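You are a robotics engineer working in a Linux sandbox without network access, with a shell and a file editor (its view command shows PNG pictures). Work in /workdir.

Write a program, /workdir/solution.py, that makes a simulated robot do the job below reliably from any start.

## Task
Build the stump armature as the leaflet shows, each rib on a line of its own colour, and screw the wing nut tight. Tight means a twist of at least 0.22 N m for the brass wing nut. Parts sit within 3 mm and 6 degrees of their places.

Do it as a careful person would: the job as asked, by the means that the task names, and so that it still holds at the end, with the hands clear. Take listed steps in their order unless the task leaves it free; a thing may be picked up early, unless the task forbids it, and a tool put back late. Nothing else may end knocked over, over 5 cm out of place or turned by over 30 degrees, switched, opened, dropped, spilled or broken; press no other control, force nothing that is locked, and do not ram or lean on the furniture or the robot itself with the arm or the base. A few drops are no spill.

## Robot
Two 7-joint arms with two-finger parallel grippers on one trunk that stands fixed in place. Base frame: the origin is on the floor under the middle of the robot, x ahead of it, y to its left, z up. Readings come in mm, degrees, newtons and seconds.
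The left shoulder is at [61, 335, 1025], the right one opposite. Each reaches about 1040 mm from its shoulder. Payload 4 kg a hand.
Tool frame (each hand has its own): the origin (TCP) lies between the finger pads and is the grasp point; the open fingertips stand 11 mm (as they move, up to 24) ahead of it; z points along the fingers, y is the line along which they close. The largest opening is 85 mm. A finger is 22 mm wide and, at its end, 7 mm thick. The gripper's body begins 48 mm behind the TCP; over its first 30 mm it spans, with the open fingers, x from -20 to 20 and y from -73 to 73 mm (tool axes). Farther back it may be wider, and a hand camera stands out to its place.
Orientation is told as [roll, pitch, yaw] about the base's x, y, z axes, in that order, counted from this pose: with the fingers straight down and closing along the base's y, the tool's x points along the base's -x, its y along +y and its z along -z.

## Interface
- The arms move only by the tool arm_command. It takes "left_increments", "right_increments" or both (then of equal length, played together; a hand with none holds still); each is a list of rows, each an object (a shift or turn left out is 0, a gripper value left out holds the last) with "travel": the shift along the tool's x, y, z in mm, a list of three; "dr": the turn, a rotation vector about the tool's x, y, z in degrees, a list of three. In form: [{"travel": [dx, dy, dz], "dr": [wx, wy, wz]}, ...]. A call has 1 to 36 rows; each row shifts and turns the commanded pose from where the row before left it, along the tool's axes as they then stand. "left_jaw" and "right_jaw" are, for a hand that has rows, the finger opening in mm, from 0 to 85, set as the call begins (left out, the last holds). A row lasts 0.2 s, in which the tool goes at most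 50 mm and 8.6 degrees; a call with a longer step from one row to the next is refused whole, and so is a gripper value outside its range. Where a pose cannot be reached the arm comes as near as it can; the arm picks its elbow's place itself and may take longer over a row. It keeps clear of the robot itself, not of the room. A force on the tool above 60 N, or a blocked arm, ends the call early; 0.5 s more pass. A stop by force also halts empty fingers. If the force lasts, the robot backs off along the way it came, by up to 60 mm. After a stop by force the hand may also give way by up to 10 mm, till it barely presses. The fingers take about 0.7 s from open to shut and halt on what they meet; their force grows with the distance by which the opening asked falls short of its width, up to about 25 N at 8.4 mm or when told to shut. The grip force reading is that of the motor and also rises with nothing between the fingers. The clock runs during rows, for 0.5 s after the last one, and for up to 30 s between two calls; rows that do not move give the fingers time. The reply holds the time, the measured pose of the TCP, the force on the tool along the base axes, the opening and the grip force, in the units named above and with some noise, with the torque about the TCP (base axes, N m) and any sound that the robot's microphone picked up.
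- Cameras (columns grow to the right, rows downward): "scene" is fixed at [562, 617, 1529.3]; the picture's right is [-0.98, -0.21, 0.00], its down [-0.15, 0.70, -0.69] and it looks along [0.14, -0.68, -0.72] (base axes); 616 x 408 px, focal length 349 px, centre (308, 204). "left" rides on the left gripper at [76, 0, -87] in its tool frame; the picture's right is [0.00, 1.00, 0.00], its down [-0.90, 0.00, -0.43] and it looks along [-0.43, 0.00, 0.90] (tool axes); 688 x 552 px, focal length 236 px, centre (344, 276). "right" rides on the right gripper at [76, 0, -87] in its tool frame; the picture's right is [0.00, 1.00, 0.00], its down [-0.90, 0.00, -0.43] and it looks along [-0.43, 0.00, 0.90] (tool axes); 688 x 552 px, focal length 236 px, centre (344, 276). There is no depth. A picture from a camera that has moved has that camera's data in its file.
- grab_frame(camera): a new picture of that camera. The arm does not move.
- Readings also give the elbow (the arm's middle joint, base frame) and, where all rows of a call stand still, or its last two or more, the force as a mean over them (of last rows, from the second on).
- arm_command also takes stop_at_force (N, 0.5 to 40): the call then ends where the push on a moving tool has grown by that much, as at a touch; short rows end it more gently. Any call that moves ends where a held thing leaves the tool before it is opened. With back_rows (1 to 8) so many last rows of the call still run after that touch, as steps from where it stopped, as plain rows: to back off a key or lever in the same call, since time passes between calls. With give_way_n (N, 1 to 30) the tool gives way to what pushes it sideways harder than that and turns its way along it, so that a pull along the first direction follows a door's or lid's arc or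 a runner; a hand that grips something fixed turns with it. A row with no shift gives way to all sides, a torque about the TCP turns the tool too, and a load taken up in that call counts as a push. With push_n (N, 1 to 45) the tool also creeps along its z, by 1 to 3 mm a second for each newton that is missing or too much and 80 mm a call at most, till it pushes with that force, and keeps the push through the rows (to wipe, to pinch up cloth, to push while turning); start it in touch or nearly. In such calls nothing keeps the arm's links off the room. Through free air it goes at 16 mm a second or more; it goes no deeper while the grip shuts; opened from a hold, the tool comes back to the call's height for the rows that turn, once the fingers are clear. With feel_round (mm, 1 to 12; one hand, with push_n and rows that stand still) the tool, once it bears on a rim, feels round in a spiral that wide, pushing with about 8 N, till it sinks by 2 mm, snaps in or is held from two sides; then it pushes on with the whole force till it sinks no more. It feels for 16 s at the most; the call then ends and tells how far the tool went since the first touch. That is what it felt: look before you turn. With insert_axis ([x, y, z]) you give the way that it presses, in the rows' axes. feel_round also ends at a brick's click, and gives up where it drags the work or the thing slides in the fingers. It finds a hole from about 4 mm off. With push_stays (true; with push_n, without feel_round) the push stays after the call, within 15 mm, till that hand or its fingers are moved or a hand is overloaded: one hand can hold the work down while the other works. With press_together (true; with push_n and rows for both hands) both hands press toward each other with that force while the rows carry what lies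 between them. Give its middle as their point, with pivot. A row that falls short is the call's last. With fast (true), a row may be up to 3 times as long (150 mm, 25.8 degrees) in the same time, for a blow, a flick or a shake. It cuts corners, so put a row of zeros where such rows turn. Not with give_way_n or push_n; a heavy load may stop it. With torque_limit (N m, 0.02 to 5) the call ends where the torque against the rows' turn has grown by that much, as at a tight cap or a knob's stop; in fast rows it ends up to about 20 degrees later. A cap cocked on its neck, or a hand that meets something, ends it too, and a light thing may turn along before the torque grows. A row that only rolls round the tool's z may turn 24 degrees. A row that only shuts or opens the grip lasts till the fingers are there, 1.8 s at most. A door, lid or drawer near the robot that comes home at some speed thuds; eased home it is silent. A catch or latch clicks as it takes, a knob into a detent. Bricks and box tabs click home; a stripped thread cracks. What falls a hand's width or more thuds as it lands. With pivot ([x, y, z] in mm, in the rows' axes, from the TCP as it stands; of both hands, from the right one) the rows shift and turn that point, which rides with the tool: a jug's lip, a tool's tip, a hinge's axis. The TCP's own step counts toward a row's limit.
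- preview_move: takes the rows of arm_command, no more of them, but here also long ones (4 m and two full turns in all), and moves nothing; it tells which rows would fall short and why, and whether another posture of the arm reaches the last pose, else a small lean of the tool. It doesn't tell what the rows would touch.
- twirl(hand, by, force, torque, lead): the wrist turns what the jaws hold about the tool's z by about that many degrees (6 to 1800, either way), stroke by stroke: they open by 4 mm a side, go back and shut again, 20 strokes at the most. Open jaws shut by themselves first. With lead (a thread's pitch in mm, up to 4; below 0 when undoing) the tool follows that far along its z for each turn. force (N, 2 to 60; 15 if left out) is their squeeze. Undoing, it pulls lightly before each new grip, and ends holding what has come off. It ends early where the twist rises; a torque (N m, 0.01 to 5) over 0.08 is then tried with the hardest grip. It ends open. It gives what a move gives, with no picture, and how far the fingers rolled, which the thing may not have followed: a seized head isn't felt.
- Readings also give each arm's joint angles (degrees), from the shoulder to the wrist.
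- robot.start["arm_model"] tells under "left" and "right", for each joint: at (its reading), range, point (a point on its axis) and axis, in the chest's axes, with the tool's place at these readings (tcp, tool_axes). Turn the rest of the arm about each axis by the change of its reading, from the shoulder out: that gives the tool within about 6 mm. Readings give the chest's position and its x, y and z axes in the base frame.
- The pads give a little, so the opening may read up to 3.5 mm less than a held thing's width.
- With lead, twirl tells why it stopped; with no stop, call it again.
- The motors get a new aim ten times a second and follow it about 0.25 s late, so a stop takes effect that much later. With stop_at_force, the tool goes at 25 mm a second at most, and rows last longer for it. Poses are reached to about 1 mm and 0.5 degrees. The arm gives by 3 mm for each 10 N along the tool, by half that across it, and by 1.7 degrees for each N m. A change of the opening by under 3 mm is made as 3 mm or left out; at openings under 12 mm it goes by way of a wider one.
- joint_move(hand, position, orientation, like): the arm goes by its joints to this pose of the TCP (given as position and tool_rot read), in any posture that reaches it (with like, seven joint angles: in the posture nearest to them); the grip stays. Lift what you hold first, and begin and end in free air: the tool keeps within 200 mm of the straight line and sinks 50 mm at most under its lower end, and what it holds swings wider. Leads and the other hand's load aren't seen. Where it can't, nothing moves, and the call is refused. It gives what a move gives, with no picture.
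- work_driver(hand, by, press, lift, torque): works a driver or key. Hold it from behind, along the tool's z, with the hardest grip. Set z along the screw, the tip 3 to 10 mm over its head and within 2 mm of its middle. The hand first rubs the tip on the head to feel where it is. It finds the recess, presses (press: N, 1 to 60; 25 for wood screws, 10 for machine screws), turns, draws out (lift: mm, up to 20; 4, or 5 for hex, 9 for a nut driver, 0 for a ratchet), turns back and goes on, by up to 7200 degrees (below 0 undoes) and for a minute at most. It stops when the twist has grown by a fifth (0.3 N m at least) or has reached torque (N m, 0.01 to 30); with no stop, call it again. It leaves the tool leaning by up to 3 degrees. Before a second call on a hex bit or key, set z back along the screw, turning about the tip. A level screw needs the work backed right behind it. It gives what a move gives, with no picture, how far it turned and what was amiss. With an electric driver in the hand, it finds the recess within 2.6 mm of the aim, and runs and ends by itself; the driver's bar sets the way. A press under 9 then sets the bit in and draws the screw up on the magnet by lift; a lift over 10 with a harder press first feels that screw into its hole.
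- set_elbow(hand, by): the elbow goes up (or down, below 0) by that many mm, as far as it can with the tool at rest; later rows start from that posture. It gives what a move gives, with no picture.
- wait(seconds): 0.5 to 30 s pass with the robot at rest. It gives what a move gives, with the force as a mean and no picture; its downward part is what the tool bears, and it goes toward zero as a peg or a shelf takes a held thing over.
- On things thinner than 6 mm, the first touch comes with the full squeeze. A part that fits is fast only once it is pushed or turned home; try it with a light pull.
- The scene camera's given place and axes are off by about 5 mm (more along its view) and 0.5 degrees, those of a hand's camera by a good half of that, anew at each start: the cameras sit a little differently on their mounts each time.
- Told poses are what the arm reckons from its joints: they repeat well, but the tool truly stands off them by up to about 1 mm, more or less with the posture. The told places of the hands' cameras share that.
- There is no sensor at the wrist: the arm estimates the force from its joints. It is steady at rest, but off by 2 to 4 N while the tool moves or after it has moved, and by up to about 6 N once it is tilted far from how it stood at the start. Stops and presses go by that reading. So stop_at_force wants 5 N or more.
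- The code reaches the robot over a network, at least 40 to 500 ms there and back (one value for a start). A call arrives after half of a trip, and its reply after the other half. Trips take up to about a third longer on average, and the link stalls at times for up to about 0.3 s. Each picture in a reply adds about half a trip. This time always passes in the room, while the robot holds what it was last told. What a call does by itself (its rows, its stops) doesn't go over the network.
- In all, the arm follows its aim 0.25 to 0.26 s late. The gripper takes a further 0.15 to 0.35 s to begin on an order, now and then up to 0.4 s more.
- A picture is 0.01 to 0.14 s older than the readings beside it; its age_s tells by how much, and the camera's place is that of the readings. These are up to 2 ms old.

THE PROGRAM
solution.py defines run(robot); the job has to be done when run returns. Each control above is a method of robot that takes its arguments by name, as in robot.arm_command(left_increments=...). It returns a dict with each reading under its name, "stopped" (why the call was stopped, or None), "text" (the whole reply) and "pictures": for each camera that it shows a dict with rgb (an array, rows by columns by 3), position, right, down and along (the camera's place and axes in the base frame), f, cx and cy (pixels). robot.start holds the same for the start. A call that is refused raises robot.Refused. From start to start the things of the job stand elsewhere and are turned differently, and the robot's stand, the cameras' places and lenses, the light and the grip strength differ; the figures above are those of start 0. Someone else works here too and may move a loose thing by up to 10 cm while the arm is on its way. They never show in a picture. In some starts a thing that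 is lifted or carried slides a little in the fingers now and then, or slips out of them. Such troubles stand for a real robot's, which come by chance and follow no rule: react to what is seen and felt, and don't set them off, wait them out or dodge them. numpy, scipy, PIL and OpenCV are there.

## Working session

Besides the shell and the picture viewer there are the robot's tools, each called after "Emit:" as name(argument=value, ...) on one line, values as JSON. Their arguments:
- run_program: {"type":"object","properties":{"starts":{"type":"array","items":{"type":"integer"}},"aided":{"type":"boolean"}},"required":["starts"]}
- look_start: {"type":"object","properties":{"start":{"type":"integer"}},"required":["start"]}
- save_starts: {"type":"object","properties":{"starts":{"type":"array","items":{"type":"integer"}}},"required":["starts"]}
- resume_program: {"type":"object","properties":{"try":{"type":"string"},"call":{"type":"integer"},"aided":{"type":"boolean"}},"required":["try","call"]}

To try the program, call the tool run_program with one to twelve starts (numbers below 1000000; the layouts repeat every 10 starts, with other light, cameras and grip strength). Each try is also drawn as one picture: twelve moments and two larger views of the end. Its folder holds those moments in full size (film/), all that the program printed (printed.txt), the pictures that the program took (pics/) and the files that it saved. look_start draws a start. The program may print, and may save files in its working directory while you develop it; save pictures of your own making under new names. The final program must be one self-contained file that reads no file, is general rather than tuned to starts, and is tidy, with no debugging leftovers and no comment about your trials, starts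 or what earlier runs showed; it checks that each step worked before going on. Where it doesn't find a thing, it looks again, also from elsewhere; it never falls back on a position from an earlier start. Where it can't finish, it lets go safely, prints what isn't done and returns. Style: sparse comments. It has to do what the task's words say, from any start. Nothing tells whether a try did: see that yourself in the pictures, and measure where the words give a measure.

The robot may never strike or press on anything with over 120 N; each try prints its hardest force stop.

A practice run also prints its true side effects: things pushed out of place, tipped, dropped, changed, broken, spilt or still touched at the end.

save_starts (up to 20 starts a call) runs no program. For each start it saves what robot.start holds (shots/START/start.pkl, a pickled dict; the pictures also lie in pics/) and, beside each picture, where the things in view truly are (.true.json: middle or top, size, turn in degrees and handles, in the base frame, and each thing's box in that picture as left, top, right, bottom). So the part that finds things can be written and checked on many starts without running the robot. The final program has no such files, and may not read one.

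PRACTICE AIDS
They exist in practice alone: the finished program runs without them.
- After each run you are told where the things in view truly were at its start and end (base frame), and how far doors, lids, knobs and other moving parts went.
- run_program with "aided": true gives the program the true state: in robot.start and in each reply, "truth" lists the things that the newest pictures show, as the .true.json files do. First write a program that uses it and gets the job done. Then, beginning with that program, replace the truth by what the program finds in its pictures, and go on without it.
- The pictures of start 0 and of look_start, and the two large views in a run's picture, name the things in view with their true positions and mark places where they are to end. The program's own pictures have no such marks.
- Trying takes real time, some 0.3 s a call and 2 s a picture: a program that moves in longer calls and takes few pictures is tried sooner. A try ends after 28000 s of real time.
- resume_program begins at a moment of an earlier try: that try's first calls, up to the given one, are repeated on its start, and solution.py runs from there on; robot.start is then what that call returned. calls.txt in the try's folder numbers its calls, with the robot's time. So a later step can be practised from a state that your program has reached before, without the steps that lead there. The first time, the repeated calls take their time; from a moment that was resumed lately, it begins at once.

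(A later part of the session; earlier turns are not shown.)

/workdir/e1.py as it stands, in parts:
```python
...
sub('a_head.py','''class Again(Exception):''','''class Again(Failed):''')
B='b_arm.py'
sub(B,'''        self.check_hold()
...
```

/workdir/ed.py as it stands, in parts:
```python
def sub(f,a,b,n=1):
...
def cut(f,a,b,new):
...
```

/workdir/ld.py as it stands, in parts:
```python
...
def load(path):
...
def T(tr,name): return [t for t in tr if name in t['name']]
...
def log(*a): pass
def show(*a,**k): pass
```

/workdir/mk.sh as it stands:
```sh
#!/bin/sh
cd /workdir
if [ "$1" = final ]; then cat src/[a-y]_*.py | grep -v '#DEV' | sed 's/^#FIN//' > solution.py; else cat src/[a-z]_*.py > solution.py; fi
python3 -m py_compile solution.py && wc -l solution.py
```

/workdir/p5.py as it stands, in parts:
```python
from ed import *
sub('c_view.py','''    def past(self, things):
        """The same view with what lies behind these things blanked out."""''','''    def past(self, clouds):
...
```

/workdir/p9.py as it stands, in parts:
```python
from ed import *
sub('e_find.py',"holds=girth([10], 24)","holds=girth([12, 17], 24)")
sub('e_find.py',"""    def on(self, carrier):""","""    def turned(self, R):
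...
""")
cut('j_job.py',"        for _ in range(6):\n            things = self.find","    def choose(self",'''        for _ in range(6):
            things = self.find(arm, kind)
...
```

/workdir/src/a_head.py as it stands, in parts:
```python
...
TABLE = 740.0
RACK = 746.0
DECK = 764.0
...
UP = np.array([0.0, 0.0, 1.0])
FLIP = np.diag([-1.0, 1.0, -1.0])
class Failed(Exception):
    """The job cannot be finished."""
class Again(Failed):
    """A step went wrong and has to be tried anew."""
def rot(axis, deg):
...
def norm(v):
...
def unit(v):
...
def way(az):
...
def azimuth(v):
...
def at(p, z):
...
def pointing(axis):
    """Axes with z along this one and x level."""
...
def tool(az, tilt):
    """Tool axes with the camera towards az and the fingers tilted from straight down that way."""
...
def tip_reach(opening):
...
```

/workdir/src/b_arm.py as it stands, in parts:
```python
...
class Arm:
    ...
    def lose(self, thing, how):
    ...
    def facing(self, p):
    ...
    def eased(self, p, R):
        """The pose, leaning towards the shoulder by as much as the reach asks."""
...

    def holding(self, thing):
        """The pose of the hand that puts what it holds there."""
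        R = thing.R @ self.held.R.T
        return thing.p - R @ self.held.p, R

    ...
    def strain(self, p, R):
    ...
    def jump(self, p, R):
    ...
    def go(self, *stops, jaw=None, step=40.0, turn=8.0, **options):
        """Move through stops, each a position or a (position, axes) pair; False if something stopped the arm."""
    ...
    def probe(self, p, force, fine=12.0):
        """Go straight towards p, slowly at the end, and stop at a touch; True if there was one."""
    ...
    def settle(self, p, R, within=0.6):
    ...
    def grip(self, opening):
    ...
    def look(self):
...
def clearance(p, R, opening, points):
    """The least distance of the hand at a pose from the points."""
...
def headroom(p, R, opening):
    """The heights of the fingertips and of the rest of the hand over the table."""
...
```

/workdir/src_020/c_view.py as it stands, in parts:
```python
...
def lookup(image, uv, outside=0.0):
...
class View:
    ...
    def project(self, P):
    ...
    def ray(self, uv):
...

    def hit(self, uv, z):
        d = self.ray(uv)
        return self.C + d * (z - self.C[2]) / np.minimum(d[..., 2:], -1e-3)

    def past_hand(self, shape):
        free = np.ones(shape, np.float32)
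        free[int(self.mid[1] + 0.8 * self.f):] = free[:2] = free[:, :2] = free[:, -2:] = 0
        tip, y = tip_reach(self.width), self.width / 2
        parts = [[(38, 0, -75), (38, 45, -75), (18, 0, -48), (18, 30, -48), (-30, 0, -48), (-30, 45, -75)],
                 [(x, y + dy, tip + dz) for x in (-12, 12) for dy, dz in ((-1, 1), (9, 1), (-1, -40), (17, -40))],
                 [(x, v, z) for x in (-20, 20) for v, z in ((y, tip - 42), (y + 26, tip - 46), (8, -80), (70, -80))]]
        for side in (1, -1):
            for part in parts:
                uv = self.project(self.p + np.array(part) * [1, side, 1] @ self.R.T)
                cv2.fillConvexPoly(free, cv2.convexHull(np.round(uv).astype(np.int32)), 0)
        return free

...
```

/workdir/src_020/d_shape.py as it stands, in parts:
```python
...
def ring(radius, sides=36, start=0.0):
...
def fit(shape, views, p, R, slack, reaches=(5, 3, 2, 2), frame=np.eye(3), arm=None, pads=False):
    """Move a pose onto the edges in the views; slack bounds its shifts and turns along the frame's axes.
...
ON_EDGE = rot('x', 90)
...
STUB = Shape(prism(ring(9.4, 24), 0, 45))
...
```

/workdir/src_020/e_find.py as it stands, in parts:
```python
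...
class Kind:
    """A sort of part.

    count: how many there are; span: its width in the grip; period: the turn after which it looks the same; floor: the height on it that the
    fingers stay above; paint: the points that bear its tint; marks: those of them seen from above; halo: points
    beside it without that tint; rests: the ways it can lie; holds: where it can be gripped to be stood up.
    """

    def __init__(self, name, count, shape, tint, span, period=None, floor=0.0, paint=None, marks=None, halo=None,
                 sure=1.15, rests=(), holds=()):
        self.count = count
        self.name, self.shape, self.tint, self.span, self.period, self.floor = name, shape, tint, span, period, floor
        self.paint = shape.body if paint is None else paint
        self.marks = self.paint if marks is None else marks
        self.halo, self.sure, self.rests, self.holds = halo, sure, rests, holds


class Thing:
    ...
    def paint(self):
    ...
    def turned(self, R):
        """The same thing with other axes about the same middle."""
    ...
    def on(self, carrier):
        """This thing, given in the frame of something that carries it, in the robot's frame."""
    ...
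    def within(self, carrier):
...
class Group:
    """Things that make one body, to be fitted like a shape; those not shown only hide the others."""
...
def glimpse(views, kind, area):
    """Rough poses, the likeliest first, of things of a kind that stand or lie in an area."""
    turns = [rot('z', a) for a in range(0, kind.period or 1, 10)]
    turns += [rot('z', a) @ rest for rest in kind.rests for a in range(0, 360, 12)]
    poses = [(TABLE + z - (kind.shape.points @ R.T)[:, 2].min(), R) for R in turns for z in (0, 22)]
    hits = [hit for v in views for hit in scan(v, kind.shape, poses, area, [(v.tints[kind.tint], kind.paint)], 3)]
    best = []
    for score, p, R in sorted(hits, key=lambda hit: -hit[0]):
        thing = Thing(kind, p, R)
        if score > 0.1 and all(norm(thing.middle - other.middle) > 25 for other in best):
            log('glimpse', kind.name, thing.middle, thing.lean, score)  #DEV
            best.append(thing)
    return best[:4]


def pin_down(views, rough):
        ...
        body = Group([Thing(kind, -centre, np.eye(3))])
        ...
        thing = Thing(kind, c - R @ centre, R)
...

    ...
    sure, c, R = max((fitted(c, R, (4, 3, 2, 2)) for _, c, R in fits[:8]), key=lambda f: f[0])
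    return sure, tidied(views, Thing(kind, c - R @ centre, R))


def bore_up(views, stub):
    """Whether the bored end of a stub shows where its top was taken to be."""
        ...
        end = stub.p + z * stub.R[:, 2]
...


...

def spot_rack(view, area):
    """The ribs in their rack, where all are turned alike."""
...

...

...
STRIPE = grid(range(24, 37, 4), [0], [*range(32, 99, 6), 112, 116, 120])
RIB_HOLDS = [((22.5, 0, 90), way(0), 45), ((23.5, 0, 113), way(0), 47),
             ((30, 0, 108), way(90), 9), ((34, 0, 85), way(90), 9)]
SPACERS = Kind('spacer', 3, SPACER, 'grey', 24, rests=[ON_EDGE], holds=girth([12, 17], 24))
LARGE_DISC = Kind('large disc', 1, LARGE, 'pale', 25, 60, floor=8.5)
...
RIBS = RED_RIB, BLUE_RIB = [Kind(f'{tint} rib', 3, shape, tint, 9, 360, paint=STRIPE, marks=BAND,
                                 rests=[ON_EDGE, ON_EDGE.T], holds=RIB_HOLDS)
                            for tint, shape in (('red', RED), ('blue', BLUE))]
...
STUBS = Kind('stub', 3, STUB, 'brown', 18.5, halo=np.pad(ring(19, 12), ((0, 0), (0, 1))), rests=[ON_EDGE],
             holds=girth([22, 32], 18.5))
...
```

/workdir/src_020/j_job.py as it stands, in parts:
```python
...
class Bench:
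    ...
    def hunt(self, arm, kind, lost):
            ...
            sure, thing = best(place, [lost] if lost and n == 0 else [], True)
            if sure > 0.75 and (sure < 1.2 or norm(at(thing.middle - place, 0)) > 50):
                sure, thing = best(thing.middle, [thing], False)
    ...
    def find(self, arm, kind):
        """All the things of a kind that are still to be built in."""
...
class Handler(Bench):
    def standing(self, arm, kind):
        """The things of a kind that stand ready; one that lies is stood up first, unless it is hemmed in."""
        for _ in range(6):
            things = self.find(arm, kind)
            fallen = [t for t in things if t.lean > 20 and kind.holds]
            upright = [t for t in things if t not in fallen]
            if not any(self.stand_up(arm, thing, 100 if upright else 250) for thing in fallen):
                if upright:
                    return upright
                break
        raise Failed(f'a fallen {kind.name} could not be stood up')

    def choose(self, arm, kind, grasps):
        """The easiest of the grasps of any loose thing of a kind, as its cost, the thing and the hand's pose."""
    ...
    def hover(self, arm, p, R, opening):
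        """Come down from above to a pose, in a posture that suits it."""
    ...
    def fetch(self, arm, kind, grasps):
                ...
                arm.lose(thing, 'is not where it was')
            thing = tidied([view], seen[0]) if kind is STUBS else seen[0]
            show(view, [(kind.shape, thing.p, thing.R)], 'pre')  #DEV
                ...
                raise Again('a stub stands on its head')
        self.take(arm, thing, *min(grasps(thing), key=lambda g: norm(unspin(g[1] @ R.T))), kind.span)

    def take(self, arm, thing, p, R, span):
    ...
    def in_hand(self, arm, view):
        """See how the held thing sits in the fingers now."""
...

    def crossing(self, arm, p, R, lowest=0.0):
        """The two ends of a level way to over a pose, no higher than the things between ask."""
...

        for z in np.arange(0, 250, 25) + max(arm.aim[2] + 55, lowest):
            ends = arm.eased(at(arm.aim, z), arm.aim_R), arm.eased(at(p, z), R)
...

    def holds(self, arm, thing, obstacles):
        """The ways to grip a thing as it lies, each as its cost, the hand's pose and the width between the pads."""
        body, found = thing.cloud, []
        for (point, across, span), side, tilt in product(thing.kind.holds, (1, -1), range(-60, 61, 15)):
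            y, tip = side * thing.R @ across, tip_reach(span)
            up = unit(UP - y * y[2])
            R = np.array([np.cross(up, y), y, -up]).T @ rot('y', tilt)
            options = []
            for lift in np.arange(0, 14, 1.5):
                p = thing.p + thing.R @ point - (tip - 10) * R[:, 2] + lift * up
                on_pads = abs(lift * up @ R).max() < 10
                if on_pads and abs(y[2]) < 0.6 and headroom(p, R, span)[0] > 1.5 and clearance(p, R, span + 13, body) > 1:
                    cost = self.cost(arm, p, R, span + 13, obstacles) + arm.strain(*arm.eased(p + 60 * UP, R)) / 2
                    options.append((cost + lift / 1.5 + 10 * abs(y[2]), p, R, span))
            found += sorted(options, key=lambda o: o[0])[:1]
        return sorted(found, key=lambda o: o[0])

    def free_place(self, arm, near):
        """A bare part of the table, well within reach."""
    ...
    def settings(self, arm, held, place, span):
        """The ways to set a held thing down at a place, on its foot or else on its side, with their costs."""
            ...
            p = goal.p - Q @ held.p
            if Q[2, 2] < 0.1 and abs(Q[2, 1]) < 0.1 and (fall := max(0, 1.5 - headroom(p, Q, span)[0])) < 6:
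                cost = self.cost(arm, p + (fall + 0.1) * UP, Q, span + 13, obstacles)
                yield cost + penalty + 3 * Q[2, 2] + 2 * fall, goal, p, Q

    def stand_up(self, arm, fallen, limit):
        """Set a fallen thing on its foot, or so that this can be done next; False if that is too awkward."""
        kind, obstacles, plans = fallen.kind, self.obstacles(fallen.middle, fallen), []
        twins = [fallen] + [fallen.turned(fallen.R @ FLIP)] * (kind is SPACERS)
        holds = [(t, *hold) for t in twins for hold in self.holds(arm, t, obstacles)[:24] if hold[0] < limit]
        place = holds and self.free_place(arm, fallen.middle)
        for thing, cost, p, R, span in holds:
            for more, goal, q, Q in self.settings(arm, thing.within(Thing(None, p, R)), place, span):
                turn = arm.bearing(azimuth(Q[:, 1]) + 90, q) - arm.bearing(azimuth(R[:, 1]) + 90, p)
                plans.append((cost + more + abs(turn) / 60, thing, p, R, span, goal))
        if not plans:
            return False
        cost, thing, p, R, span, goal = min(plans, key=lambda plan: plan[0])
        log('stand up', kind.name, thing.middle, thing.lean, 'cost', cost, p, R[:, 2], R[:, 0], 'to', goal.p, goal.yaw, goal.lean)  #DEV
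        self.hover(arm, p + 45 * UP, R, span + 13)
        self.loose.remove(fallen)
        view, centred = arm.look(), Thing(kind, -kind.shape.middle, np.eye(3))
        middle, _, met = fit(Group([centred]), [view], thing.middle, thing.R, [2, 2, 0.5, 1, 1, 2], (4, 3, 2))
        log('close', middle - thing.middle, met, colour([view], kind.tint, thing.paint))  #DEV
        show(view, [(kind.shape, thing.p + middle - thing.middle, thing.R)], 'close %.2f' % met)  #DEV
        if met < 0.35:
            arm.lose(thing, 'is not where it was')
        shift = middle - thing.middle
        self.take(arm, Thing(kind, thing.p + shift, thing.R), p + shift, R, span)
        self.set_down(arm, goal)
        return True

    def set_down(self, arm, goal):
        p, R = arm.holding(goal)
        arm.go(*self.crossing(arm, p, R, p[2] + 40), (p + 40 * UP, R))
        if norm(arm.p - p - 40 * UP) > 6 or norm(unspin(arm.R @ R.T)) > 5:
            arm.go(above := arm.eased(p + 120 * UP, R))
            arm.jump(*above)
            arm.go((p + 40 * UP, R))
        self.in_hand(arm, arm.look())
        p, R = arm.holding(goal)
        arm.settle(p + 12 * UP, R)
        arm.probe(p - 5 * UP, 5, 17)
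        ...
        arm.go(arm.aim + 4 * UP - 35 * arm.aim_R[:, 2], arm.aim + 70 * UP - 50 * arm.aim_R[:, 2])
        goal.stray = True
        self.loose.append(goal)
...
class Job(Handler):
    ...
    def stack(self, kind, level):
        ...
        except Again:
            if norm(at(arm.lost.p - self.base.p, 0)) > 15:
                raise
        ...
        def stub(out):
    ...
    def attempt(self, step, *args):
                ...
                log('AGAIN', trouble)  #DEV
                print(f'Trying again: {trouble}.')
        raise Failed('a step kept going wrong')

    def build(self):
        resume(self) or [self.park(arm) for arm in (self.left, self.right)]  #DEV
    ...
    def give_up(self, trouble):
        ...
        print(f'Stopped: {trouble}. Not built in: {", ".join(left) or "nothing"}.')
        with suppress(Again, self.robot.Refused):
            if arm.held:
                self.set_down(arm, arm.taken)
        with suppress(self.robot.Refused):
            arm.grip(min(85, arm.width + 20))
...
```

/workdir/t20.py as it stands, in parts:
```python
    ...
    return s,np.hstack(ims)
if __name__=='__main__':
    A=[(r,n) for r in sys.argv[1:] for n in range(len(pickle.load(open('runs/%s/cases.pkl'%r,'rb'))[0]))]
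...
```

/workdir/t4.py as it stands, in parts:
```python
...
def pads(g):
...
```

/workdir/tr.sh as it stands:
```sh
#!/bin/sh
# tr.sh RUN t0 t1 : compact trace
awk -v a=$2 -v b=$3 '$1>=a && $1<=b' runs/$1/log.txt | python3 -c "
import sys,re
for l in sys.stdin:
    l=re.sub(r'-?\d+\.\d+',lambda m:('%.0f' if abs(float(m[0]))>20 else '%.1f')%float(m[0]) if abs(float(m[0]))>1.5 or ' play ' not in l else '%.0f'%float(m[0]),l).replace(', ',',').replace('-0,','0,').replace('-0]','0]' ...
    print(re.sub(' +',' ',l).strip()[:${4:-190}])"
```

```bash
cd /workdir; cat > e2.py <<'EOF'
from ed import *
E='e_find.py';J='j_job.py'
sub(E,'''    turns += [rot('z', a) @ rest for rest in kind.rests for a in range(0, 360, 12)]
''','''    rests = [*kind.rests, *[rot('y', -90), rot('y', 98)] * (kind in RIBS)]
    turns += [rot('z', a) @ rest for rest in rests for a in range(0, 360, 12)]
''')
cut(E,'def bore_up(','def spot_rack(','''def bore_shows(view, stub):
    """Whether the dark bore of a stub is seen in what was taken to be its top."""
    rim, middle = (lookup(view.light, view.project(stub.p + np.pad(P, ((0, 0), (0, 1)), constant_values=45) @ stub.R.T))
                   for P in (ring(5.8, 12), np.concatenate([ring(r, 12) for r in (0, 1.5, 3)])))
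    log('bore', np.median(rim) - middle.min())  #DEV
    return np.median(rim) - middle.min() > 0.35


def tidied(thing):
    """The same pose, quite upright if the thing stands on something; where both ends look alike, the upper is the top."""
    kind, R = thing.kind, thing.R
    if kind in (SPACERS, STUBS) and thing.lean > 90:
        R = R @ FLIP
    thing = thing.turned(R if kind.period else pointing(R[:, 2]))
    z = min((TABLE, RACK, DECK) if kind in RIBS else (TABLE, DECK), key=lambda z: abs(z - thing.p[2]))
    if thing.lean < (2 if kind in RIBS else 6) and abs(thing.p[2] - z) < 3:
        return Thing(kind, at(thing.p, z), rot('z', thing.yaw))
    return thing


def nearby(view, thing):
    """A thing that lies any way, moved to where a close view shows it; None if it isn't there."""
    centred = Thing(thing.kind, -thing.kind.shape.middle, np.eye(3))
    middle, _, met = fit(Group([centred]), [view], thing.middle, thing.R, [2, 2, 0.5, 1, 1, 2], (4, 3, 2))
    log('close', middle - thing.middle, met)  #DEV
    show(view, [(thing.kind.shape, thing.p + middle - thing.middle, thing.R)], 'close %.2f' % met)  #DEV
    return Thing(thing.kind, thing.p + middle - thing.middle, thing.R) if met > 0.35 else None


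''')
sub(E,'tidied(views, Thing(kind, c - R @ centre, R))','tidied(Thing(kind, c - R @ centre, R))')
cut(E,'RIB_HOLDS = [','SPACERS = Kind','''RIB_HOLDS = [((22.5, 0, z), way(0), 45) for z in (85, 90, 96)]
RIB_HOLDS += [((x, 0, z), way(90), 9) for x, z in ((30, 108), (16, 92), (34, 85), (16, 48), (34, 45))]
''')
sub(E,'''    count: how many there are; span: its width in the grip; period: the turn after which it looks the same; floor: the height on it that the
    fingers stay above; paint: the points that bear its tint; marks: those of them seen from above; halo: points
    beside it without that tint; rests: the ways it can lie; holds: where it can be gripped to be stood up.
''','''    span: its width in the grip; period: the turn after which it looks the same; floor: the height on it that the
    fingers stay above; paint: the points that bear its tint; marks: those of them seen from above; halo: points
    beside it without that tint; rests: the ways it can lie; holds: where it can be gripped to be stood up.
''')
sub(E,'''        self.count = count
        self.name, self.shape, self.tint, self.span, self.period, self.floor = name, shape, tint, span, period, floor
''','''        self.name, self.count, self.shape, self.tint = name, count, shape, tint
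        self.span, self.period, self.floor = span, period, floor
''')
cut('c_view.py','    def hit(self','    def past_hand(','')
sub(J,'if sure > 0.75 and (sure < 1.2','if sure > 0.65 and (sure < 1.2')
cut(J,'''            thing = tidied([view], seen[0]) if kind is STUBS else seen[0]''','''        self.take(arm, thing, *min(grasps''','''            thing, stray = seen[0], thing.stray
            show(view, [(kind.shape, thing.p, thing.R)], 'pre')  #DEV
            if stray and kind is STUBS and bore_shows(view, thing):
                self.loose.append(thing.turned(thing.R @ FLIP))
                raise Again('a stub stands on its head')
''')
cut(J,'    def holds(self, arm, thing, obstacles):','    def free_place(','''    def holds(self, arm, thing, obstacles):
        """The ways to grip a thing as it lies, each as its cost, the hand's pose and the width between the pads."""
        body = thing.cloud
        for (point, across, span), side, tilt in product(thing.kind.holds, (1, -1), range(-60, 61, 15)):
            y, tip = side * thing.R @ across, tip_reach(span)
            up = unit(UP - y * y[2])
            R = np.array([np.cross(up, y), y, -up]).T @ rot('y', tilt)
            options = []
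            for lift in np.arange(0, 14, 1.5) if abs(y[2]) < 0.8 else ():
                p = thing.p + thing.R @ point - (tip - 10) * R[:, 2] + lift * up
                on_pads, off_table = abs(lift * up @ R).max() < 10, headroom(p, R, span + 13)
                if on_pads and off_table[0] > 1.5 and off_table[1] > 4 and clearance(p, R, span + 13, body) > 1:
                    cost = self.cost(arm, p, R, span + 13, obstacles) + arm.strain(*arm.eased(p + 60 * UP, R)) / 2
                    options.append((cost + lift / 1.5 + 10 * abs(y[2]), p, R, span))
            yield from sorted(options, key=lambda o: o[0])[:1]

''')
cut(J,'''                cost = self.cost(arm, p + (fall + 0.1) * UP''','''        goal.stray = True''','''                cost = self.cost(arm, p + (fall + 0.1) * UP, Q, span + 13, obstacles)
                if cost < 100:
                    yield cost + penalty + 3 * Q[2, 2] + 2 * fall + min(30, arm.strain(*arm.raised(p, Q)) / 2), goal

    def sort_ends(self, arm, stub):
        """A lying stub with its bored end as its foot, going by a close look at one end."""
        obstacles, looks = self.obstacles(stub.middle, stub), []
        for end, z in product((stub, stub.turned(stub.R @ FLIP)), range(60, 160, 20)):
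            az = azimuth(end.R[:, 2])
            p, R = stub.middle + z * (way(az) + UP) - 10 * UP, tool(az, 0)
            looks.append((self.cost(arm, p, R, 85, obstacles) + z / 5 - 40 * end.R[2, 2], end, p, R))
        _, end, p, R = min(looks, key=lambda look: look[0])
        self.hover(arm, p, R, 85)
        view = arm.look()
        self.loose.remove(stub)
        seen = nearby(view, end) or arm.lose(stub, 'is not where it was')
        self.loose.append(seen.turned(seen.R @ FLIP) if bore_shows(view, seen) else seen)
        return self.loose[-1]

    def stand_up(self, arm, fallen, limit):
        """Set a fallen thing on its foot, or so that this can be done next; False if that is too awkward."""
        if fallen.kind is STUBS and fallen.lean < 160:
            fallen = self.sort_ends(arm, fallen)
        kind, obstacles, plans = fallen.kind, self.obstacles(fallen.middle, fallen), []
        twins = [fallen] + [fallen.turned(fallen.R @ FLIP)] * (kind is SPACERS)
        holds = [(t, *hold) for t in twins for hold in self.holds(arm, t, obstacles) if hold[0] < limit]
        place = holds and self.free_place(arm, fallen.middle)
        for thing, cost, p, R, span in sorted(holds, key=lambda hold: hold[1]):
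            if all(cost < plan[0] for plan in plans):
                plans += [(cost + more, thing, p, R, span, goal)
                          for more, goal in self.settings(arm, thing.within(Thing(None, p, R)), place, span)]
        if not plans:
            return False
        cost, thing, p, R, span, goal = min(plans, key=lambda plan: plan[0])
        log('stand up', kind.name, thing.middle, thing.lean, 'cost', cost, p, R[:, 2], R[:, 0], 'to', goal.p, goal.yaw, goal.lean)  #DEV
        self.hover(arm, p + 45 * UP, R, span + 13)
        self.loose.remove(fallen)
        seen = nearby(arm.look(), thing) or arm.lose(thing, 'is not where it was')
        self.take(arm, seen, p + seen.p - thing.p, R, span)
        self.set_down(arm, goal)
        return True

    def set_down(self, arm, goal):
        """Carry low to over the goal, turn the hand there and put the thing down."""
        p, R = arm.holding(goal)
        ends = self.crossing(arm, p, rot('z', arm.facing(p) - arm.facing(arm.aim)) @ arm.aim_R)
        arm.go(*ends, arm.raised(p, ends[1][1]))
        arm.jump(*arm.raised(p, R))
        arm.go((p + 40 * UP, R))
        self.in_hand(arm, arm.look())
        p, R = arm.holding(goal)
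        arm.settle(p + 12 * UP, R)
        arm.probe(p - 5 * UP, 5, 17)
        log('down', arm.held.on(arm).p - goal.p)  #DEV
        arm.grip(min(85, arm.width + 18))
        arm.go(arm.aim + 4 * UP - 35 * arm.aim_R[:, 2], arm.aim + 70 * UP - 50 * arm.aim_R[:, 2])
''')
sub(J,'def crossing(self, arm, p, R, lowest=0.0):','def crossing(self, arm, p, R):')
sub(J,'np.arange(0, 250, 25) + max(arm.aim[2] + 55, lowest):','arm.aim[2] + np.arange(55, 300, 25):')
sub('b_arm.py','''    def holding(self, thing):''','''    def raised(self, p, R):
        return self.eased(p + 150 * UP, R)

    def holding(self, thing):''')
sub(J,'''            if norm(at(arm.lost.p - self.base.p, 0)) > 15:''','''            if arm.held or norm(at(arm.lost.p - self.base.p, 0)) > 15:''')
sub(J,'''                print(f'Trying again: {trouble}.')
''','''                print(f'Trying again: {trouble}.')
            if self.busy.held:
                self.set_down(self.busy, self.busy.taken)
''')
sub(J,'''        with suppress(Again, self.robot.Refused):''','''        with suppress(Failed, self.robot.Refused):''')
sub(J,'''        with suppress(self.robot.Refused):''','''        with suppress(Failed, self.robot.Refused):''')
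EOF
python3 e2.py; ./mk.sh; grep -n "def ray\|\.ray(" src/*.py
cat > t25.py <<'EOF'
from ld import *
import time,sys
class RB:
    class Refused(Exception): pass
    start=pickle.load(open(sorted(glob.glob('shots/*/start.pkl'))[0],'rb'))
K={k.name:k for k in [*globals().values()] if isinstance(k,Kind)}
up=lambda t:Thing(K[t[0]],t[1],t[2])
S=pickle.load(open('runs/019_start33/states.pkl','rb'))
rng=np.random.default_rng(int(sys.argv[1]))
J=Job(RB)
def plan(arm,thing,place):
    plans=[];H=[(t,*h) for t in [thing]+[thing.turned(thing.R@FLIP)]*(thing.kind is SPACERS) for h in J.holds(arm,t,J.obstacles(t.middle)) if h[0]<250]
    for thing,cost,p,R,span in sorted(H,key=lambda h:h[1]):
      if all(cost<pl[0] for pl in plans):
        for more,goal in J.settings(arm,thing.within(Thing(None,p,R)),place,span):
            Q=goal.R@thing.R.T@R
            plans.append((cost+more,cost,more,p,R,span,goal,Q))
    return len(H),min(plans,key=lambda x:x[0],default=None)
def case(kind,n):
    st=S[n];J.base=up(st['base']);J.slots=[up(t) for t in st['slots']];J.built=[up(t) for t in st['built']];J.loose=[up(t) for t in st['loose']]
    J.loose.remove(next(t for t in J.loose if t.kind is kind))
def report(arm,t,note=''):
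    kind=t.kind
    t0=time.time();nh,pl=plan(arm,t,np.array([595,(-500 if kind in RIBS else -330) if arm is J.right else 400,740.]))
    print(kind.name,note,np.round(t.middle),'az',round(azimuth(t.R[:,2])),'holds',nh,pl and ('cost %.0f=%.0f+%.0f span %d z %.2f -> lean %d zQ %.2f camz %.1f %.1f'%(*pl[:3],pl[5],pl[4][2,2],pl[6].lean,pl[7][2,2],pl[4][2,0],pl[7][2,0])),'%.1fs'%(time.time()-t0))
def rest(kind,R,area):
    while True:
        Q=rot('z',rng.uniform(0,360))@R
        c=np.array([rng.uniform(*area[:2]),rng.uniform(*area[2:]),0])
        t=Thing(kind,at(c-Q@kind.shape.middle,TABLE-(kind.shape.points@Q.T)[:,2].min()),Q)
        d=cKDTree(J.obstacles(t.middle)).query(t.cloud)[0].min()
        if d>4 and norm(at(t.middle-J.base.p,0))>115: return t
if __name__=='__main__':
  case(STUBS,17)
  for i in range(3): report(J.right,rest(STUBS,FLIP,(560,640,-520,-280)),'inv')
  for i in range(3): report(J.right,rest(STUBS,ON_EDGE,(520,720,-480,-230)))
  for kind,n in ((RED_RIB,9),(BLUE_RIB,12)):
    case(kind,n)
    for i in range(4): report(J.right,rest(kind,kind.rests[i%2],(560,760,-400,-200)),'flat')
    for a in (20,35,50,130,145,160): report(J.right,rest(kind,ON_EDGE@rot('z',a-0)if a<90 else ON_EDGE.T@rot('z',180-a),(560,760,-400,-200)),'roll%d'%a)
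    for R in (rot('y',-90),rot('y',98)): report(J.right,rest(kind,R,(560,760,-400,-200)),'edge')
EOF
python3 t25.py 1
```

```text
1615 solution.py
src/c_view.py:77:    def ray(self, uv):
stub inv [ 636. -485.  762.] az 0 holds 165 None 4.5s
stub inv [ 585. -418.  762.] az 0 holds 184 None 4.6s
stub inv [ 593. -388.  762.] az 0 holds 180 None 5.5s
stub  [ 671. -345.  749.] az -80 holds 31 cost 118=115+3 span 18 z -0.71 -> lean 0 zQ -0.71 camz 0.7 -0.7 2.2s
stub  [ 678. -404.  749.] az 29 holds 22 cost 119=112+7 span 18 z -0.97 -> lean 0 zQ -0.26 camz -0.3 1.0 1.2s
stub  [ 547. -379.  749.] az 73 holds 32 cost 14=7+7 span 18 z -0.97 -> lean 0 zQ -0.26 camz -0.3 1.0 1.4s
red rib flat [ 705. -292.  744.] az -104 holds 45 cost 115=114+0 span 45 z -0.97 -> lean 0 zQ -0.26 camz -0.3 1.0 1.0s
red rib flat [ 688. -229.  744.] az 112 holds 46 cost 115=114+0 span 45 z -0.97 -> lean 0 zQ -0.26 camz -0.3 1.0 0.9s
red rib flat [ 662. -249.  744.] az 93 holds 48 cost 19=10+9 span 45 z -1.00 -> lean 0 zQ -0.00 camz 0.0 -1.0 0.5s
red rib flat [ 724. -263.  744.] az 143 holds 33 cost 6=4+2 span 45 z -1.00 -> lean 0 zQ -0.00 camz 0.0 1.0 0.7s
red rib roll20 [ 598. -240.  758.] az -167 holds 0 None 0.0s
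red rib roll35 [ 758. -248.  766.] az -18 holds 0 None 0.0s
red rib roll50 [ 605. -288.  773.] az -44 holds 16 cost 128=123+5 span 9 z -0.77 -> lean 0 zQ -0.00 camz 0.0 1.0 1.1s
red rib roll130 [ 597. -265.  773.] az 102 holds 44 cost 11=9+2 span 9 z -0.74 -> lean 0 zQ -0.26 camz 0.2 -1.0 2.7s
red rib roll145 [ 717. -217.  766.] az 21 holds 24 cost 189=123+66 span 45 z -0.41 -> lean 90 zQ -0.50 camz 0.7 0.9 1.5s
red rib roll160 [ 690. -283.  758.] az 71 holds 23 cost 12=10+2 span 45 z -0.94 -> lean 0 zQ -0.00 camz 0.0 1.0 1.3s
red rib edge [ 572. -272.  779.] az -48 holds 40 cost 3=0+2 span 9 z -0.87 -> lean 0 zQ -0.50 camz -0.5 0.9 1.4s
red rib edge [ 574. -384.  771.] az 17 holds 28 cost 3=0+2 span 9 z -0.87 -> lean 0 zQ -0.37 camz -0.5 0.9 1.0s
blue rib flat [ 585. -239.  744.] az 179 holds 39 cost 19=21+-1 span 45 z -0.71 -> lean 0 zQ -0.71 camz -0.7 0.7 0.5s
blue rib flat [ 716. -344.  744.] az 167 holds 33 cost 115=114+1 span 45 z -0.97 -> lean 0 zQ -0.26 camz 0.3 -1.0 0.7s
blue rib flat [ 570. -234.  744.] az -150 holds 44 cost 7=6+1 span 45 z -0.97 -> lean 0 zQ -0.26 camz -0.3 1.0 0.8s
blue rib flat [ 745. -267.  744.] az 23 holds 27 cost 6=4+2 span 45 z -1.00 -> lean 0 zQ -0.00 camz 0.0 1.0 0.6s
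blue rib roll20 [ 722. -204.  757.] az -110 holds 0 None 0.0s
blue rib roll35 [ 749. -208.  764.] az 13 holds 0 None 0.0s
blue rib roll50 [ 753. -247.  771.] az 167 holds 31 cost 11=8+4 span 9 z -0.74 -> lean 0 zQ -0.26 camz -0.2 1.0 1.2s
blue rib roll130 [ 705. -239.  768.] az -15 holds 44 cost 118=118+0 span 45 z -0.62 -> lean 0 zQ -0.26 camz -0.2 1.0 2.4s
blue rib roll145 [ 741. -219.  762.] az 50 holds 15 cost 188=122+66 span 45 z -0.41 -> lean 90 zQ -0.50 camz 0.7 0.9 1.0s
blue rib roll160 [ 644. -347.  754.] az 51 holds 31 cost 11=9+2 span 45 z -0.94 -> lean 0 zQ -0.00 camz 0.0 1.0 0.8s
blue rib edge [ 618. -244.  776.] az -173 holds 34 cost 4=1+4 span 9 z -0.97 -> lean 0 zQ -0.26 camz 0.3 -1.0 1.3s
blue rib edge [ 594. -250.  777.] az 9 holds 24 cost 4=1+2 span 9 z -0.87 -> lean 0 zQ -0.37 camz -0.5 0.9 0.9s
```

```bash
cd /workdir; cat > e3.py <<'EOF'
from ed import *
E='e_find.py';J='j_job.py'
cut('c_view.py','    def ray(self','    def past_hand(','')
sub(J,'headroom(p, Q, span)[0])) < 6:','headroom(p, Q, span)[0])) < 8:')
cut(J,'    def standing(self','    def choose(','''    def standing(self, arm, kind):
        """The things of a kind that stand ready; one that lies is stood up first, or left for last if hemmed in."""
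        for _ in range(10):
            things = self.find(arm, kind)
            fallen = [t for t in things if t.lean > 20 and kind.holds]
            upright = [t for t in things if t not in fallen]
            if not any(self.stand_up(arm, thing) for thing in fallen):
                if upright:
                    return upright
                self.drag(arm, next(t for t in self.loose if t.kind is kind))
        raise Failed(f'a fallen {kind.name} could not be stood up')

''')
sub(J,'def stand_up(self, arm, fallen, limit):','def stand_up(self, arm, fallen):')
sub(J,'if hold[0] < limit]','if hold[0] < 100]')
sub(J,'''    def set_down(self''','''    def drag(self, arm, thing):
        """Draw a thing that cannot be gripped into the open, under the fingertips."""
        obstacles, cloud, centre = self.obstacles(thing.middle, thing), thing.cloud, thing.paint.mean(0)
        tree = cKDTree(obstacles[:, :2])

        def room(shift):
            gaps = [np.minimum(tree.query((cloud + k * shift)[:, :2])[0], 30).mean() for k in (0.3, 0.6, 1)]
            return sum(gaps) - max(0, 530 - (cloud + shift)[:, 0].min()) - (centre + shift)[0] / 30

        shift = max((60 * way(a) for a in range(0, 360, 15)), key=room)
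        top = at(centre, cloud[np.argsort(np.linalg.norm((cloud - centre)[:, :2], axis=1))[:20], 2].max())
        poses = [(top - 24 * R[:, 2], R) for R in (tool(a, tilt) for a in range(0, 360, 15) for tilt in (0, 15, 30))]
        p, R = min(poses, key=lambda o: sum(self.cost(arm, o[0] + d, o[1], 12, obstacles) for d in (0, shift)) + 20 * o[1][2, 2])
        log('drag', thing.kind.name, thing.middle, shift, p, R[:, 2], self.cost(arm, p, R, 12, obstacles))  #DEV
        self.hover(arm, p + 70 * UP, R, 12)
        if arm.probe(p - 12 * UP, 5, 25):
            arm.go(arm.aim + shift, step=4, push_n=8)
        arm.go(arm.aim + 60 * UP)
        self.loose.remove(thing)
        arm.lost = Thing(thing.kind, thing.p + shift, thing.R)

    def set_down(self''')
EOF
python3 e3.py; ./mk.sh; sed -i 's/if h\[0\]<250/if h[0]<100/' t25.py; python3 t25.py 1 | head -4; cat rs.py; grep -n "^67[0-9]\|^63[5-9]" runs/020_start41/log.txt | cut -c1-120; awk '$2>625 && $2<680' runs/020_start41/calls.txt; awk '$2>825 && $2<842' runs/020_start46/calls.txt;  awk '$2>1018 && $2<1046' runs/020_start44/calls.txt
```

```text
1632 solution.py
stub inv [ 636. -485.  762.] az 0 holds 159 None 4.6s
stub inv [ 585. -418.  762.] az 0 holds 175 None 5.0s
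stub inv [ 593. -388.  762.] az 0 holds 152 None 5.4s
stub  [ 671. -345.  749.] az -80 holds 0 None 0.6s
#!/usr/bin/env python3
"""rs.py RUN STEP [extra.py] : solution.py that resumes at a step of a run; prints the call number"""
import sys,pickle,base64,os
run,step=sys.argv[1],int(sys.argv[2])
os.system('./mk.sh')
st=pickle.load(open('runs/%s/states.pkl'%run,'rb'))[step]
calls=[l.split() for l in open('runs/%s/calls.txt'%run)]
c=[c for c in calls if c[3]!='grab_frame' and float(c[1])<=st['t']+0.35][-1]
s=open('solution.py').read()+'\nimport base64\nRESUME=pickle.loads(base64.b64decode(%r))\n'%base64.b64encode(pickle.dumps(st))
for f in sys.argv[3:]: s+=open(f).read()
open('solution.py','w').write(s)
print('try',run,'call',c,'t',st['t'])
426:636    r play [695.9, -274.5, 921.6] err [-0.6, 0.5, -1.1] [-0.2, 0.2, 0.1] F [-0.8, 0.4, 2.5] T 0.0 w 22.9 [24, 52,
427:636 DROP blue rib 8 [681.4, -239.6, 809.3]
428:637    r play [695.9, -274.5, 921.6] err [-0.5, 0.2, -1.2] [-0.1, 0.3, 0.1] F [-0.6, 0.4, 2.4] T -0.03 w 0.0 [24, 52
429:637 AGAIN the blue rib slipped out
442:671    r play [490.3, -262.1, 973.5] err [0.6, 0.5, -1.9] [-0.2, -0.1, -0.0] F [0.0, -2.1, 1.9] T 0.12 w 85.3 [19, 1
443:673    r play [605.1, -162.8, 973.5] err [0.4, 0.8, -1.0] [-0.3, 0.2, -0.2] F [0.3, -0.9, 0.8] T 0.02 w 85.3 [26, 31
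444:675    r play [630.4, -320.6, 973.5] err [-0.3, -0.4, 0.1] [-0.1, -0.0, -0.0] F [-1.6, -0.2, 1.1] T 0.02 w 85.3 [7, 
445:675 pinned blue rib [633.7, -239.1, 757.0] 90.26 1.31
446:675 HUNTED blue rib [633.7, -239.1, 757.0] 90.26 truth [(630.0, -238.0, 757.0)]
471:679    r play [630.2, -320.8, 973.5] err [-0.1, -0.4, 0.1] [0.0, 0.0, 0.0] F [-1.4, -0.8, 0.7] T 0.07 w 85.3 [7, 30,
307 626.1 s arm_command
308 627.3 s arm_command
309 627.4 s grab_frame
310 629.0 s arm_command
311 630.8 s arm_command
312 632.0 s arm_command
313 634.1 s arm_command
314 635.6 s arm_command
315 636.8 s arm_command
316 640.0 s arm_command
317 640.2 s grab_frame
318 642.4 s arm_command
319 642.6 s grab_frame
320 644.1 s arm_command
321 644.2 s grab_frame
322 671.0 s arm_command
323 671.1 s grab_frame
324 672.6 s arm_command
325 672.7 s grab_frame
326 674.6 s arm_command
327 674.7 s grab_frame
328 679.0 s arm_command
348 826.5 s arm_command
349 828.7 s arm_command
350 830.3 s arm_command
351 833.2 s arm_command
352 834.7 s arm_command
353 836.2 s arm_command
354 838.9 s arm_command
355 839.3 s grab_frame
356 841.3 s arm_command
357 841.7 s grab_frame
472 1019.8 s arm_command
473 1021.1 s arm_command
474 1022.3 s arm_command
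475 1030.3 s arm_command
476 1042.4 s joint_move
477 1043.8 s arm_command
478 1043.9 s grab_frame
```

```bash
cd /workdir; cat > t32.py <<'EOF'
import sys;sys.argv=['',1]
from t25 import *
case(STUBS,17)
t=rest(STUBS,FLIP,(560,640,-520,-280));arm=J.right
H=sorted(J.holds(arm,t,J.obstacles(t.middle)),key=lambda h:h[0])
place=np.array([595,-330,740.])
for cost,p,R,span in H[::6]:
    held=t.within(Thing(None,p,R));out=[]
    for a in (0,180):
      for roll in range(0,360,30):
        Rr=rot('z',arm.facing(place)+a)@ON_EDGE@rot('z',roll)
        low=(STUB.points@Rr.T)[:,2].min();goal=Thing(STUBS,at(place-Rr@STUB.middle,TABLE-low),Rr);Q=Rr@held.R.T;q=goal.p-Q@held.p
        if Q[2,2]<.1 and abs(Q[2,1])<.1:
            fall=max(0,1.5-headroom(q,Q,span)[0]);out.append((round(fall,1),round(J.cost(arm,q+(fall+.1)*UP,Q,span+13,J.obstacles(place))),np.round(headroom(q+(fall+.1)*UP,Q,span+13)),round(arm.strain(q,Q))))
    print(round(cost),round(R[2,2],2),out)
EOF
python3 t32.py | cut -c1-200 | tail -22
```

```text
3 -0.87 [(np.float64(6.6), 139, array([  2., -11.]), 1), (np.float64(6.6), 139, array([  2., -11.]), 1)]
3 -0.71 [(np.float64(6.9), 109, array([ 2., 22.]), 0), (np.float64(6.9), 109, array([ 2., 22.]), 0)]
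3 -1.0 [(np.float64(3.1), 579, array([  2., -73.]), 2), (np.float64(3.1), 280, array([  2., -39.]), 2), (np.float64(3.1), 579, array([  2., -73.]), 2), (np.float64(3.1), 280, array([  2., -39.]), 2)]
3 -0.97 [(np.float64(5.3), 308, array([  2., -44.]), 1), (np.float64(5.3), 308, array([  2., -44.]), 1)]
3 -0.97 [(np.float64(5.3), 308, array([  2., -44.]), 1), (np.float64(5.3), 308, array([  2., -44.]), 1)]
3 -0.97 [(np.float64(5.3), 308, array([  2., -44.]), 1), (np.float64(5.3), 308, array([  2., -44.]), 1)]
3 -0.97 [(np.float64(5.3), 308, array([  2., -44.]), 1), (np.float64(5.3), 308, array([  2., -44.]), 1)]
4 -0.71 [(np.float64(6.9), 109, array([ 2., 22.]), 0), (np.float64(6.9), 109, array([ 2., 22.]), 0)]
4 -1.0 [(np.float64(3.1), 579, array([  2., -73.]), 2), (np.float64(3.1), 280, array([  2., -39.]), 2), (np.float64(3.1), 579, array([  2., -73.]), 2), (np.float64(3.1), 280, array([  2., -39.]), 2)]
4 -0.97 [(np.float64(5.3), 308, array([  2., -44.]), 1), (np.float64(5.3), 308, array([  2., -44.]), 1)]
4 -0.71 [(np.float64(6.9), 109, array([ 2., 22.]), 0), (np.float64(6.9), 109, array([ 2., 22.]), 0)]
5 -0.71 [(np.float64(6.9), 109, array([ 2., 22.]), 0), (np.float64(6.9), 109, array([ 2., 22.]), 0)]
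6 -0.71 [(np.float64(6.9), 109, array([ 2., 22.]), 0), (np.float64(6.9), 109, array([ 2., 22.]), 0)]
8 -0.87 [(np.float64(6.6), 139, array([  2., -11.]), 1), (np.float64(6.6), 139, array([  2., -11.]), 1)]
13 -0.5 [(np.float64(6.3), 109, array([ 2., 30.]), 0), (np.float64(6.3), 109, array([ 2., 30.]), 0)]
114 -0.5 [(np.float64(6.3), 109, array([ 2., 30.]), 0), (np.float64(6.3), 109, array([ 2., 30.]), 0)]
1000 -0.71 [(np.float64(6.9), 109, array([ 2., 22.]), 0), (np.float64(6.9), 109, array([ 2., 22.]), 0)]
1002 -0.87 [(np.float64(6.6), 110, array([ 2., 13.]), 1), (np.float64(6.6), 110, array([ 2., 13.]), 1)]
1003 -0.71 [(np.float64(6.9), 109, array([ 2., 22.]), 0), (np.float64(6.9), 109, array([ 2., 22.]), 0)]
1006 -0.5 [(np.float64(6.3), 109, array([ 2., 30.]), 0), (np.float64(6.3), 109, array([ 2., 30.]), 0)]
1010 -0.71 [(np.float64(6.9), 109, array([ 2., 22.]), 0), (np.float64(6.9), 109, array([ 2., 22.]), 0)]
1015 -0.5 [(np.float64(6.3), 109, array([ 2., 30.]), 0), (np.float64(6.3), 109, array([ 2., 30.]), 0)]
```

```bash
cd /workdir; sed -i 's/np.array(\[595,(-500 if kind in RIBS else -330) if arm is J.right else 400,740.\])/np.array([595,(-500 if kind in RIBS else -560) if arm is J.right else 400,740.])/; s/(560,640,-520,-280)/(560,640,-420,-280)/' t25.py; python3 t25.py 2 | head -6
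cat > x41.py <<'EOF'

_skip=skip
def skip(job,n):
    if n==RESUME['n']:
        LOST(job)
    if n>RESUME['n']+MORE: raise Failed('enough')
    return _skip(job,n)
EOF
python3 - <<'EOF'
open('x41a.py','w').write('''
MORE=0
def LOST(job):
    t=next(t for t in job.loose if t.kind is BLUE_RIB);job.loose.remove(t);job.right.lost=Thing(BLUE_RIB,np.array([681,-239,809.]),t.R)
''')
EOF
python3 rs.py 020_start41 13 x41.py x41a.py
```

```text
stub inv [ 584. -306.  762.] az 0 holds 41 cost 79=6+73 span 18 z -0.87 -> lean 90 zQ -0.50 camz -0.5 0.9 6.9s
stub inv [ 608. -318.  762.] az 0 holds 46 cost 73=0+73 span 18 z -0.87 -> lean 90 zQ -0.50 camz -0.5 0.9 7.0s
stub inv [ 564. -382.  762.] az 0 holds 156 cost 71=1+70 span 18 z -0.50 -> lean 90 zQ -0.87 camz 0.9 -0.5 5.9s
stub  [ 632. -442.  749.] az 147 holds 19 cost 8=11+-2 span 18 z -0.50 -> lean 0 zQ -0.87 camz 0.9 -0.5 0.7s
stub  [ 713. -309.  749.] az 138 holds 0 None 0.7s
stub  [ 557. -394.  749.] az 51 holds 26 cost 4=5+-1 span 18 z -0.87 -> lean 0 zQ -0.50 camz -0.5 0.9 0.9s
1632 solution.py
try 020_start41 call ['305', '622.1', 's', 'arm_command'] t 622.1
```

Emit:
resume_program(try="020_start41", call=315)

```text
start 41: the program ran to its end; ended at 833 s after 75 calls; force stops 0; side effects: none; picture: runs/021_start41/film.png
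truly, at the start (base frame, mm): armature base middle [655.0, -108.0, 834.0], turned -84.0 degrees; large slotted disc middle [626.0, 96.0, 752.0], turned -92.0 degrees; spacer tube middle [674.0, 215.0, 750.0], turned -106.0 degrees; small slotted disc middle [578.0, 253.0, 752.0], turned -71.0 degrees; spacer tube middle [731.0, 220.0, 750.0], turned -98.0 degrees; small slotted disc middle [770.0, 108.0, 752.0], turned -69.0 degrees; spacer tube middle [618.0, 358.0, 750.0], turned -96.0 degrees; red root rib middle [769.0, -291.0, 811.0], turned -4.0 degrees; blue branch rib middle [756.0, -429.0, 811.0], turned -4.0 degrees; red root rib middle [765.0, -337.0, 811.0], turned -4.0 degrees; blue branch rib middle [752.0, -474.0, 811.0], turned -4.0 degrees; red root rib middle [762.0, -383.0, 811.0], turned -4.0 degrees; blue branch rib middle [749.0, -520.0, 811.0], turned -4.0 degrees; branch stub middle [582.0, -258.0, 762.0], turned -97.0 degrees; branch stub middle [632.0, -302.0, 762.0], turned -120.0 degrees; branch stub middle [662.0, -403.0, 762.0], turned -64.0 degrees
truly, at the end (base frame, mm): armature base middle [655.0, -108.0, 834.0], turned -84.0 degrees; large slotted disc middle [654.0, -108.0, 796.0], turned -144.0 degrees; small slotted disc middle [654.0, -108.0, 884.0], turned 156.0 degrees; small slotted disc middle [655.0, -108.0, 840.0], turned -144.0 degrees; red root rib middle [596.0, -82.0, 829.0], turned 156.0 degrees; blue branch rib middle [648.0, -49.0, 829.0], turned 96.0 degrees; red root rib middle [706.0, -71.0, 829.0], turned 36.0 degrees; blue branch rib middle [606.0, -144.0, 829.0], turned -144.0 degrees; red root rib middle [661.0, -171.0, 829.0], turned -84.0 degrees; blue branch rib middle [709.0, -132.0, 829.0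], turned -24.0 degrees; branch stub middle [576.0, -265.0, 762.0], turned -103.0 degrees; branch stub middle [631.0, -305.0, 762.0], turned -122.0 degrees; branch stub middle [662.0, -403.0, 762.0], turned -64.0 degrees; crown ring middle [842.0, 274.0, 754.0], turned -89.0 degrees; brass wing nut middle [568.0, -405.0, 751.0], turned -52.0 degrees; vent pin middle [651.0, 545.0, 779.0], turned -90.0 degrees
Stopped: enough. Not built in: 1 x cap, 1 x wing nut, 3 x stub.
```

```bash
cd /workdir; ./tr.sh 021_start41 0 760 150 | grep -v glimpse | head -70
```

```text
0 STEP 13
639 r play [695,-274,1050] err [0,0,1] 0 F [0,1,1] T -0 w 0 [20,49,34,34,-14,97,-68]
643 r jump [573,-261,1050] err [0.5,0.2,0.1] [0.2,0.0,0.1] F [0.0,-1.1,0.7] T -0.1 w 0.0 [7,20,0,82,0,66,1]
644 r play [573,-261,974] err [0,0,-1] 0 F [-1,-1,0] T 0 w 85 [8,24,0,92,0,53,0]
646 r play [691,-165,974] err [0,0,-1] 0 F [-1.8,0,0] T 0 w 85 [16,42,1,60,1,66,-8]
648 r play [712,-323,974] err 0 0 F [0,1,0] T -0 w 85 [-1,42,-1,60,-2,66,8]
648 pinned blue rib [649,-254,835] 38 0.7
648 pinned blue rib [633,-239,757] 90 1.2
648 pinned blue rib [633,-239,757] 90 1.2
648 pinned blue rib [633,-239,757] 90 1.2
648 pinned blue rib [633,-239,757] 90 1.2
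680 r play [490,-262,974] err 0 0 F [0,0,2.1] T 0 w 85 [6,14,-3,106,1,48,-1]
683 r play [605,-163,974] err 0 0 F [-1,-2.3,2.1] T 0 w 85 [16,30,-3,80,4,57,-11]
684 r play [630,-320,974] err 0 0 F [-1,0,0] T 0 w 85 [-2,30,-4,80,0,58,9]
684 pinned blue rib [634,-239,757] 90 1.3
684 drag blue rib [634,-239,757] [42,-42,0.0] [623,-238,786] [0.0,0.0,-1.0] 0.0
690 r play [630,-321,1050] err [0,1,0] 0 F [0,-1,2.2] T 0 w 85 [-2,28,-4,70,0,70,8]
699 r jump [623,-238,1050] err [0.6,0.3,0.1] [-0.2,0.0,0.3] F [-0.4,0.7,1.1] T -0.1 w 85 [10,38,1,52,-1,90,-128]
700 r play [623,-238,975] err [-1,0,0] 0 F [-1,-1,2.0] T 0 w 12.0 [9,39,-1,64,0,77,-129]
702 r play [623,-238,856] err [1,0,0] 0 F [-1,0,1] T -0 w 12.0 [9,45,0,75,0,60,-129]
706 r play [623,-238,774] err [0,0,15.7] 0 F [-1,-1,1] T 0 w 12.0 [9,50,0,78,0,52,-129] {'stop_at_force': 5} STOP 8 F changed by as much as
710 r play [666,-281,789] err [-1,1,-15.4] 0 F [-4.1,2.0,7.9] T 0 w 12.4 [4,56,0,69,0,56,-124] {'push_n': 8}
711 r play [664,-280,834] err [0,-2,-4.3] 0 F [-2,-2.6,1.9] T -0 w 12.0 [5,51,1,67,-1,62,-124]
713 r play [665,-281,1050] err [1,1,-1.7] 0 F [-1,-1.6,1.7] T -0 w 12.0 [5,44,1,40,-1,96,-124]
721 r jump [532,-293,1050] err [-0.3,0.3,0.2] [0.0,-0.1,0.1] F [0.5,-0.6,0.3] T -0.0 w 12.0 [3,14,-2,90,0,63,0]
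723 r play [532,-293,974] err 0 0 F [-1,1,1] T 0 w 85 [3,18,-2,100,1,50,0]
724 r play [654,-203,974] err 0 0 F [0,-2.0,3.1] T -0 w 85 [12,35,-1,72,3,61,-9]
726 r play [667,-362,974] err 0 0 F [-1,0,2.2] T 0 w 85 [-6,35,-2,72,-1,61,9]
726 pinned blue rib [653,-260,745] 91 1.4
726 pinned blue rib [653,-260,745] 91 1.4
726 pinned blue rib [655,-261,746] 89 0.9
726 pinned blue rib [653,-260,745] 91 1.4
757 r play [520,-370,1000] err [-1,0,0] 0 F [0,-1.9,1] T 0 w 85 [-8,11,-2,107,-2,42,8]
757 stand up blue rib [653,-260,745] 91 cost 12.6 [629,-260,762] [0.0,0.0,-1.0] [-0.8,0.6,0.0] to [546,-518,740] -37 0.0
759 r play [520,-370,1050] err [0,0,1] 0 F [-1,0,0] T -0 w 85 [-8,8,-2,100,-2,52,7]
```

```bash
cd /workdir; ./mk.sh; nproc; free -g | head -2
```

```text
1632 solution.py
2
               total        used        free      shared  buff/cache   available
Mem:               3           0           3           0           0           3
```

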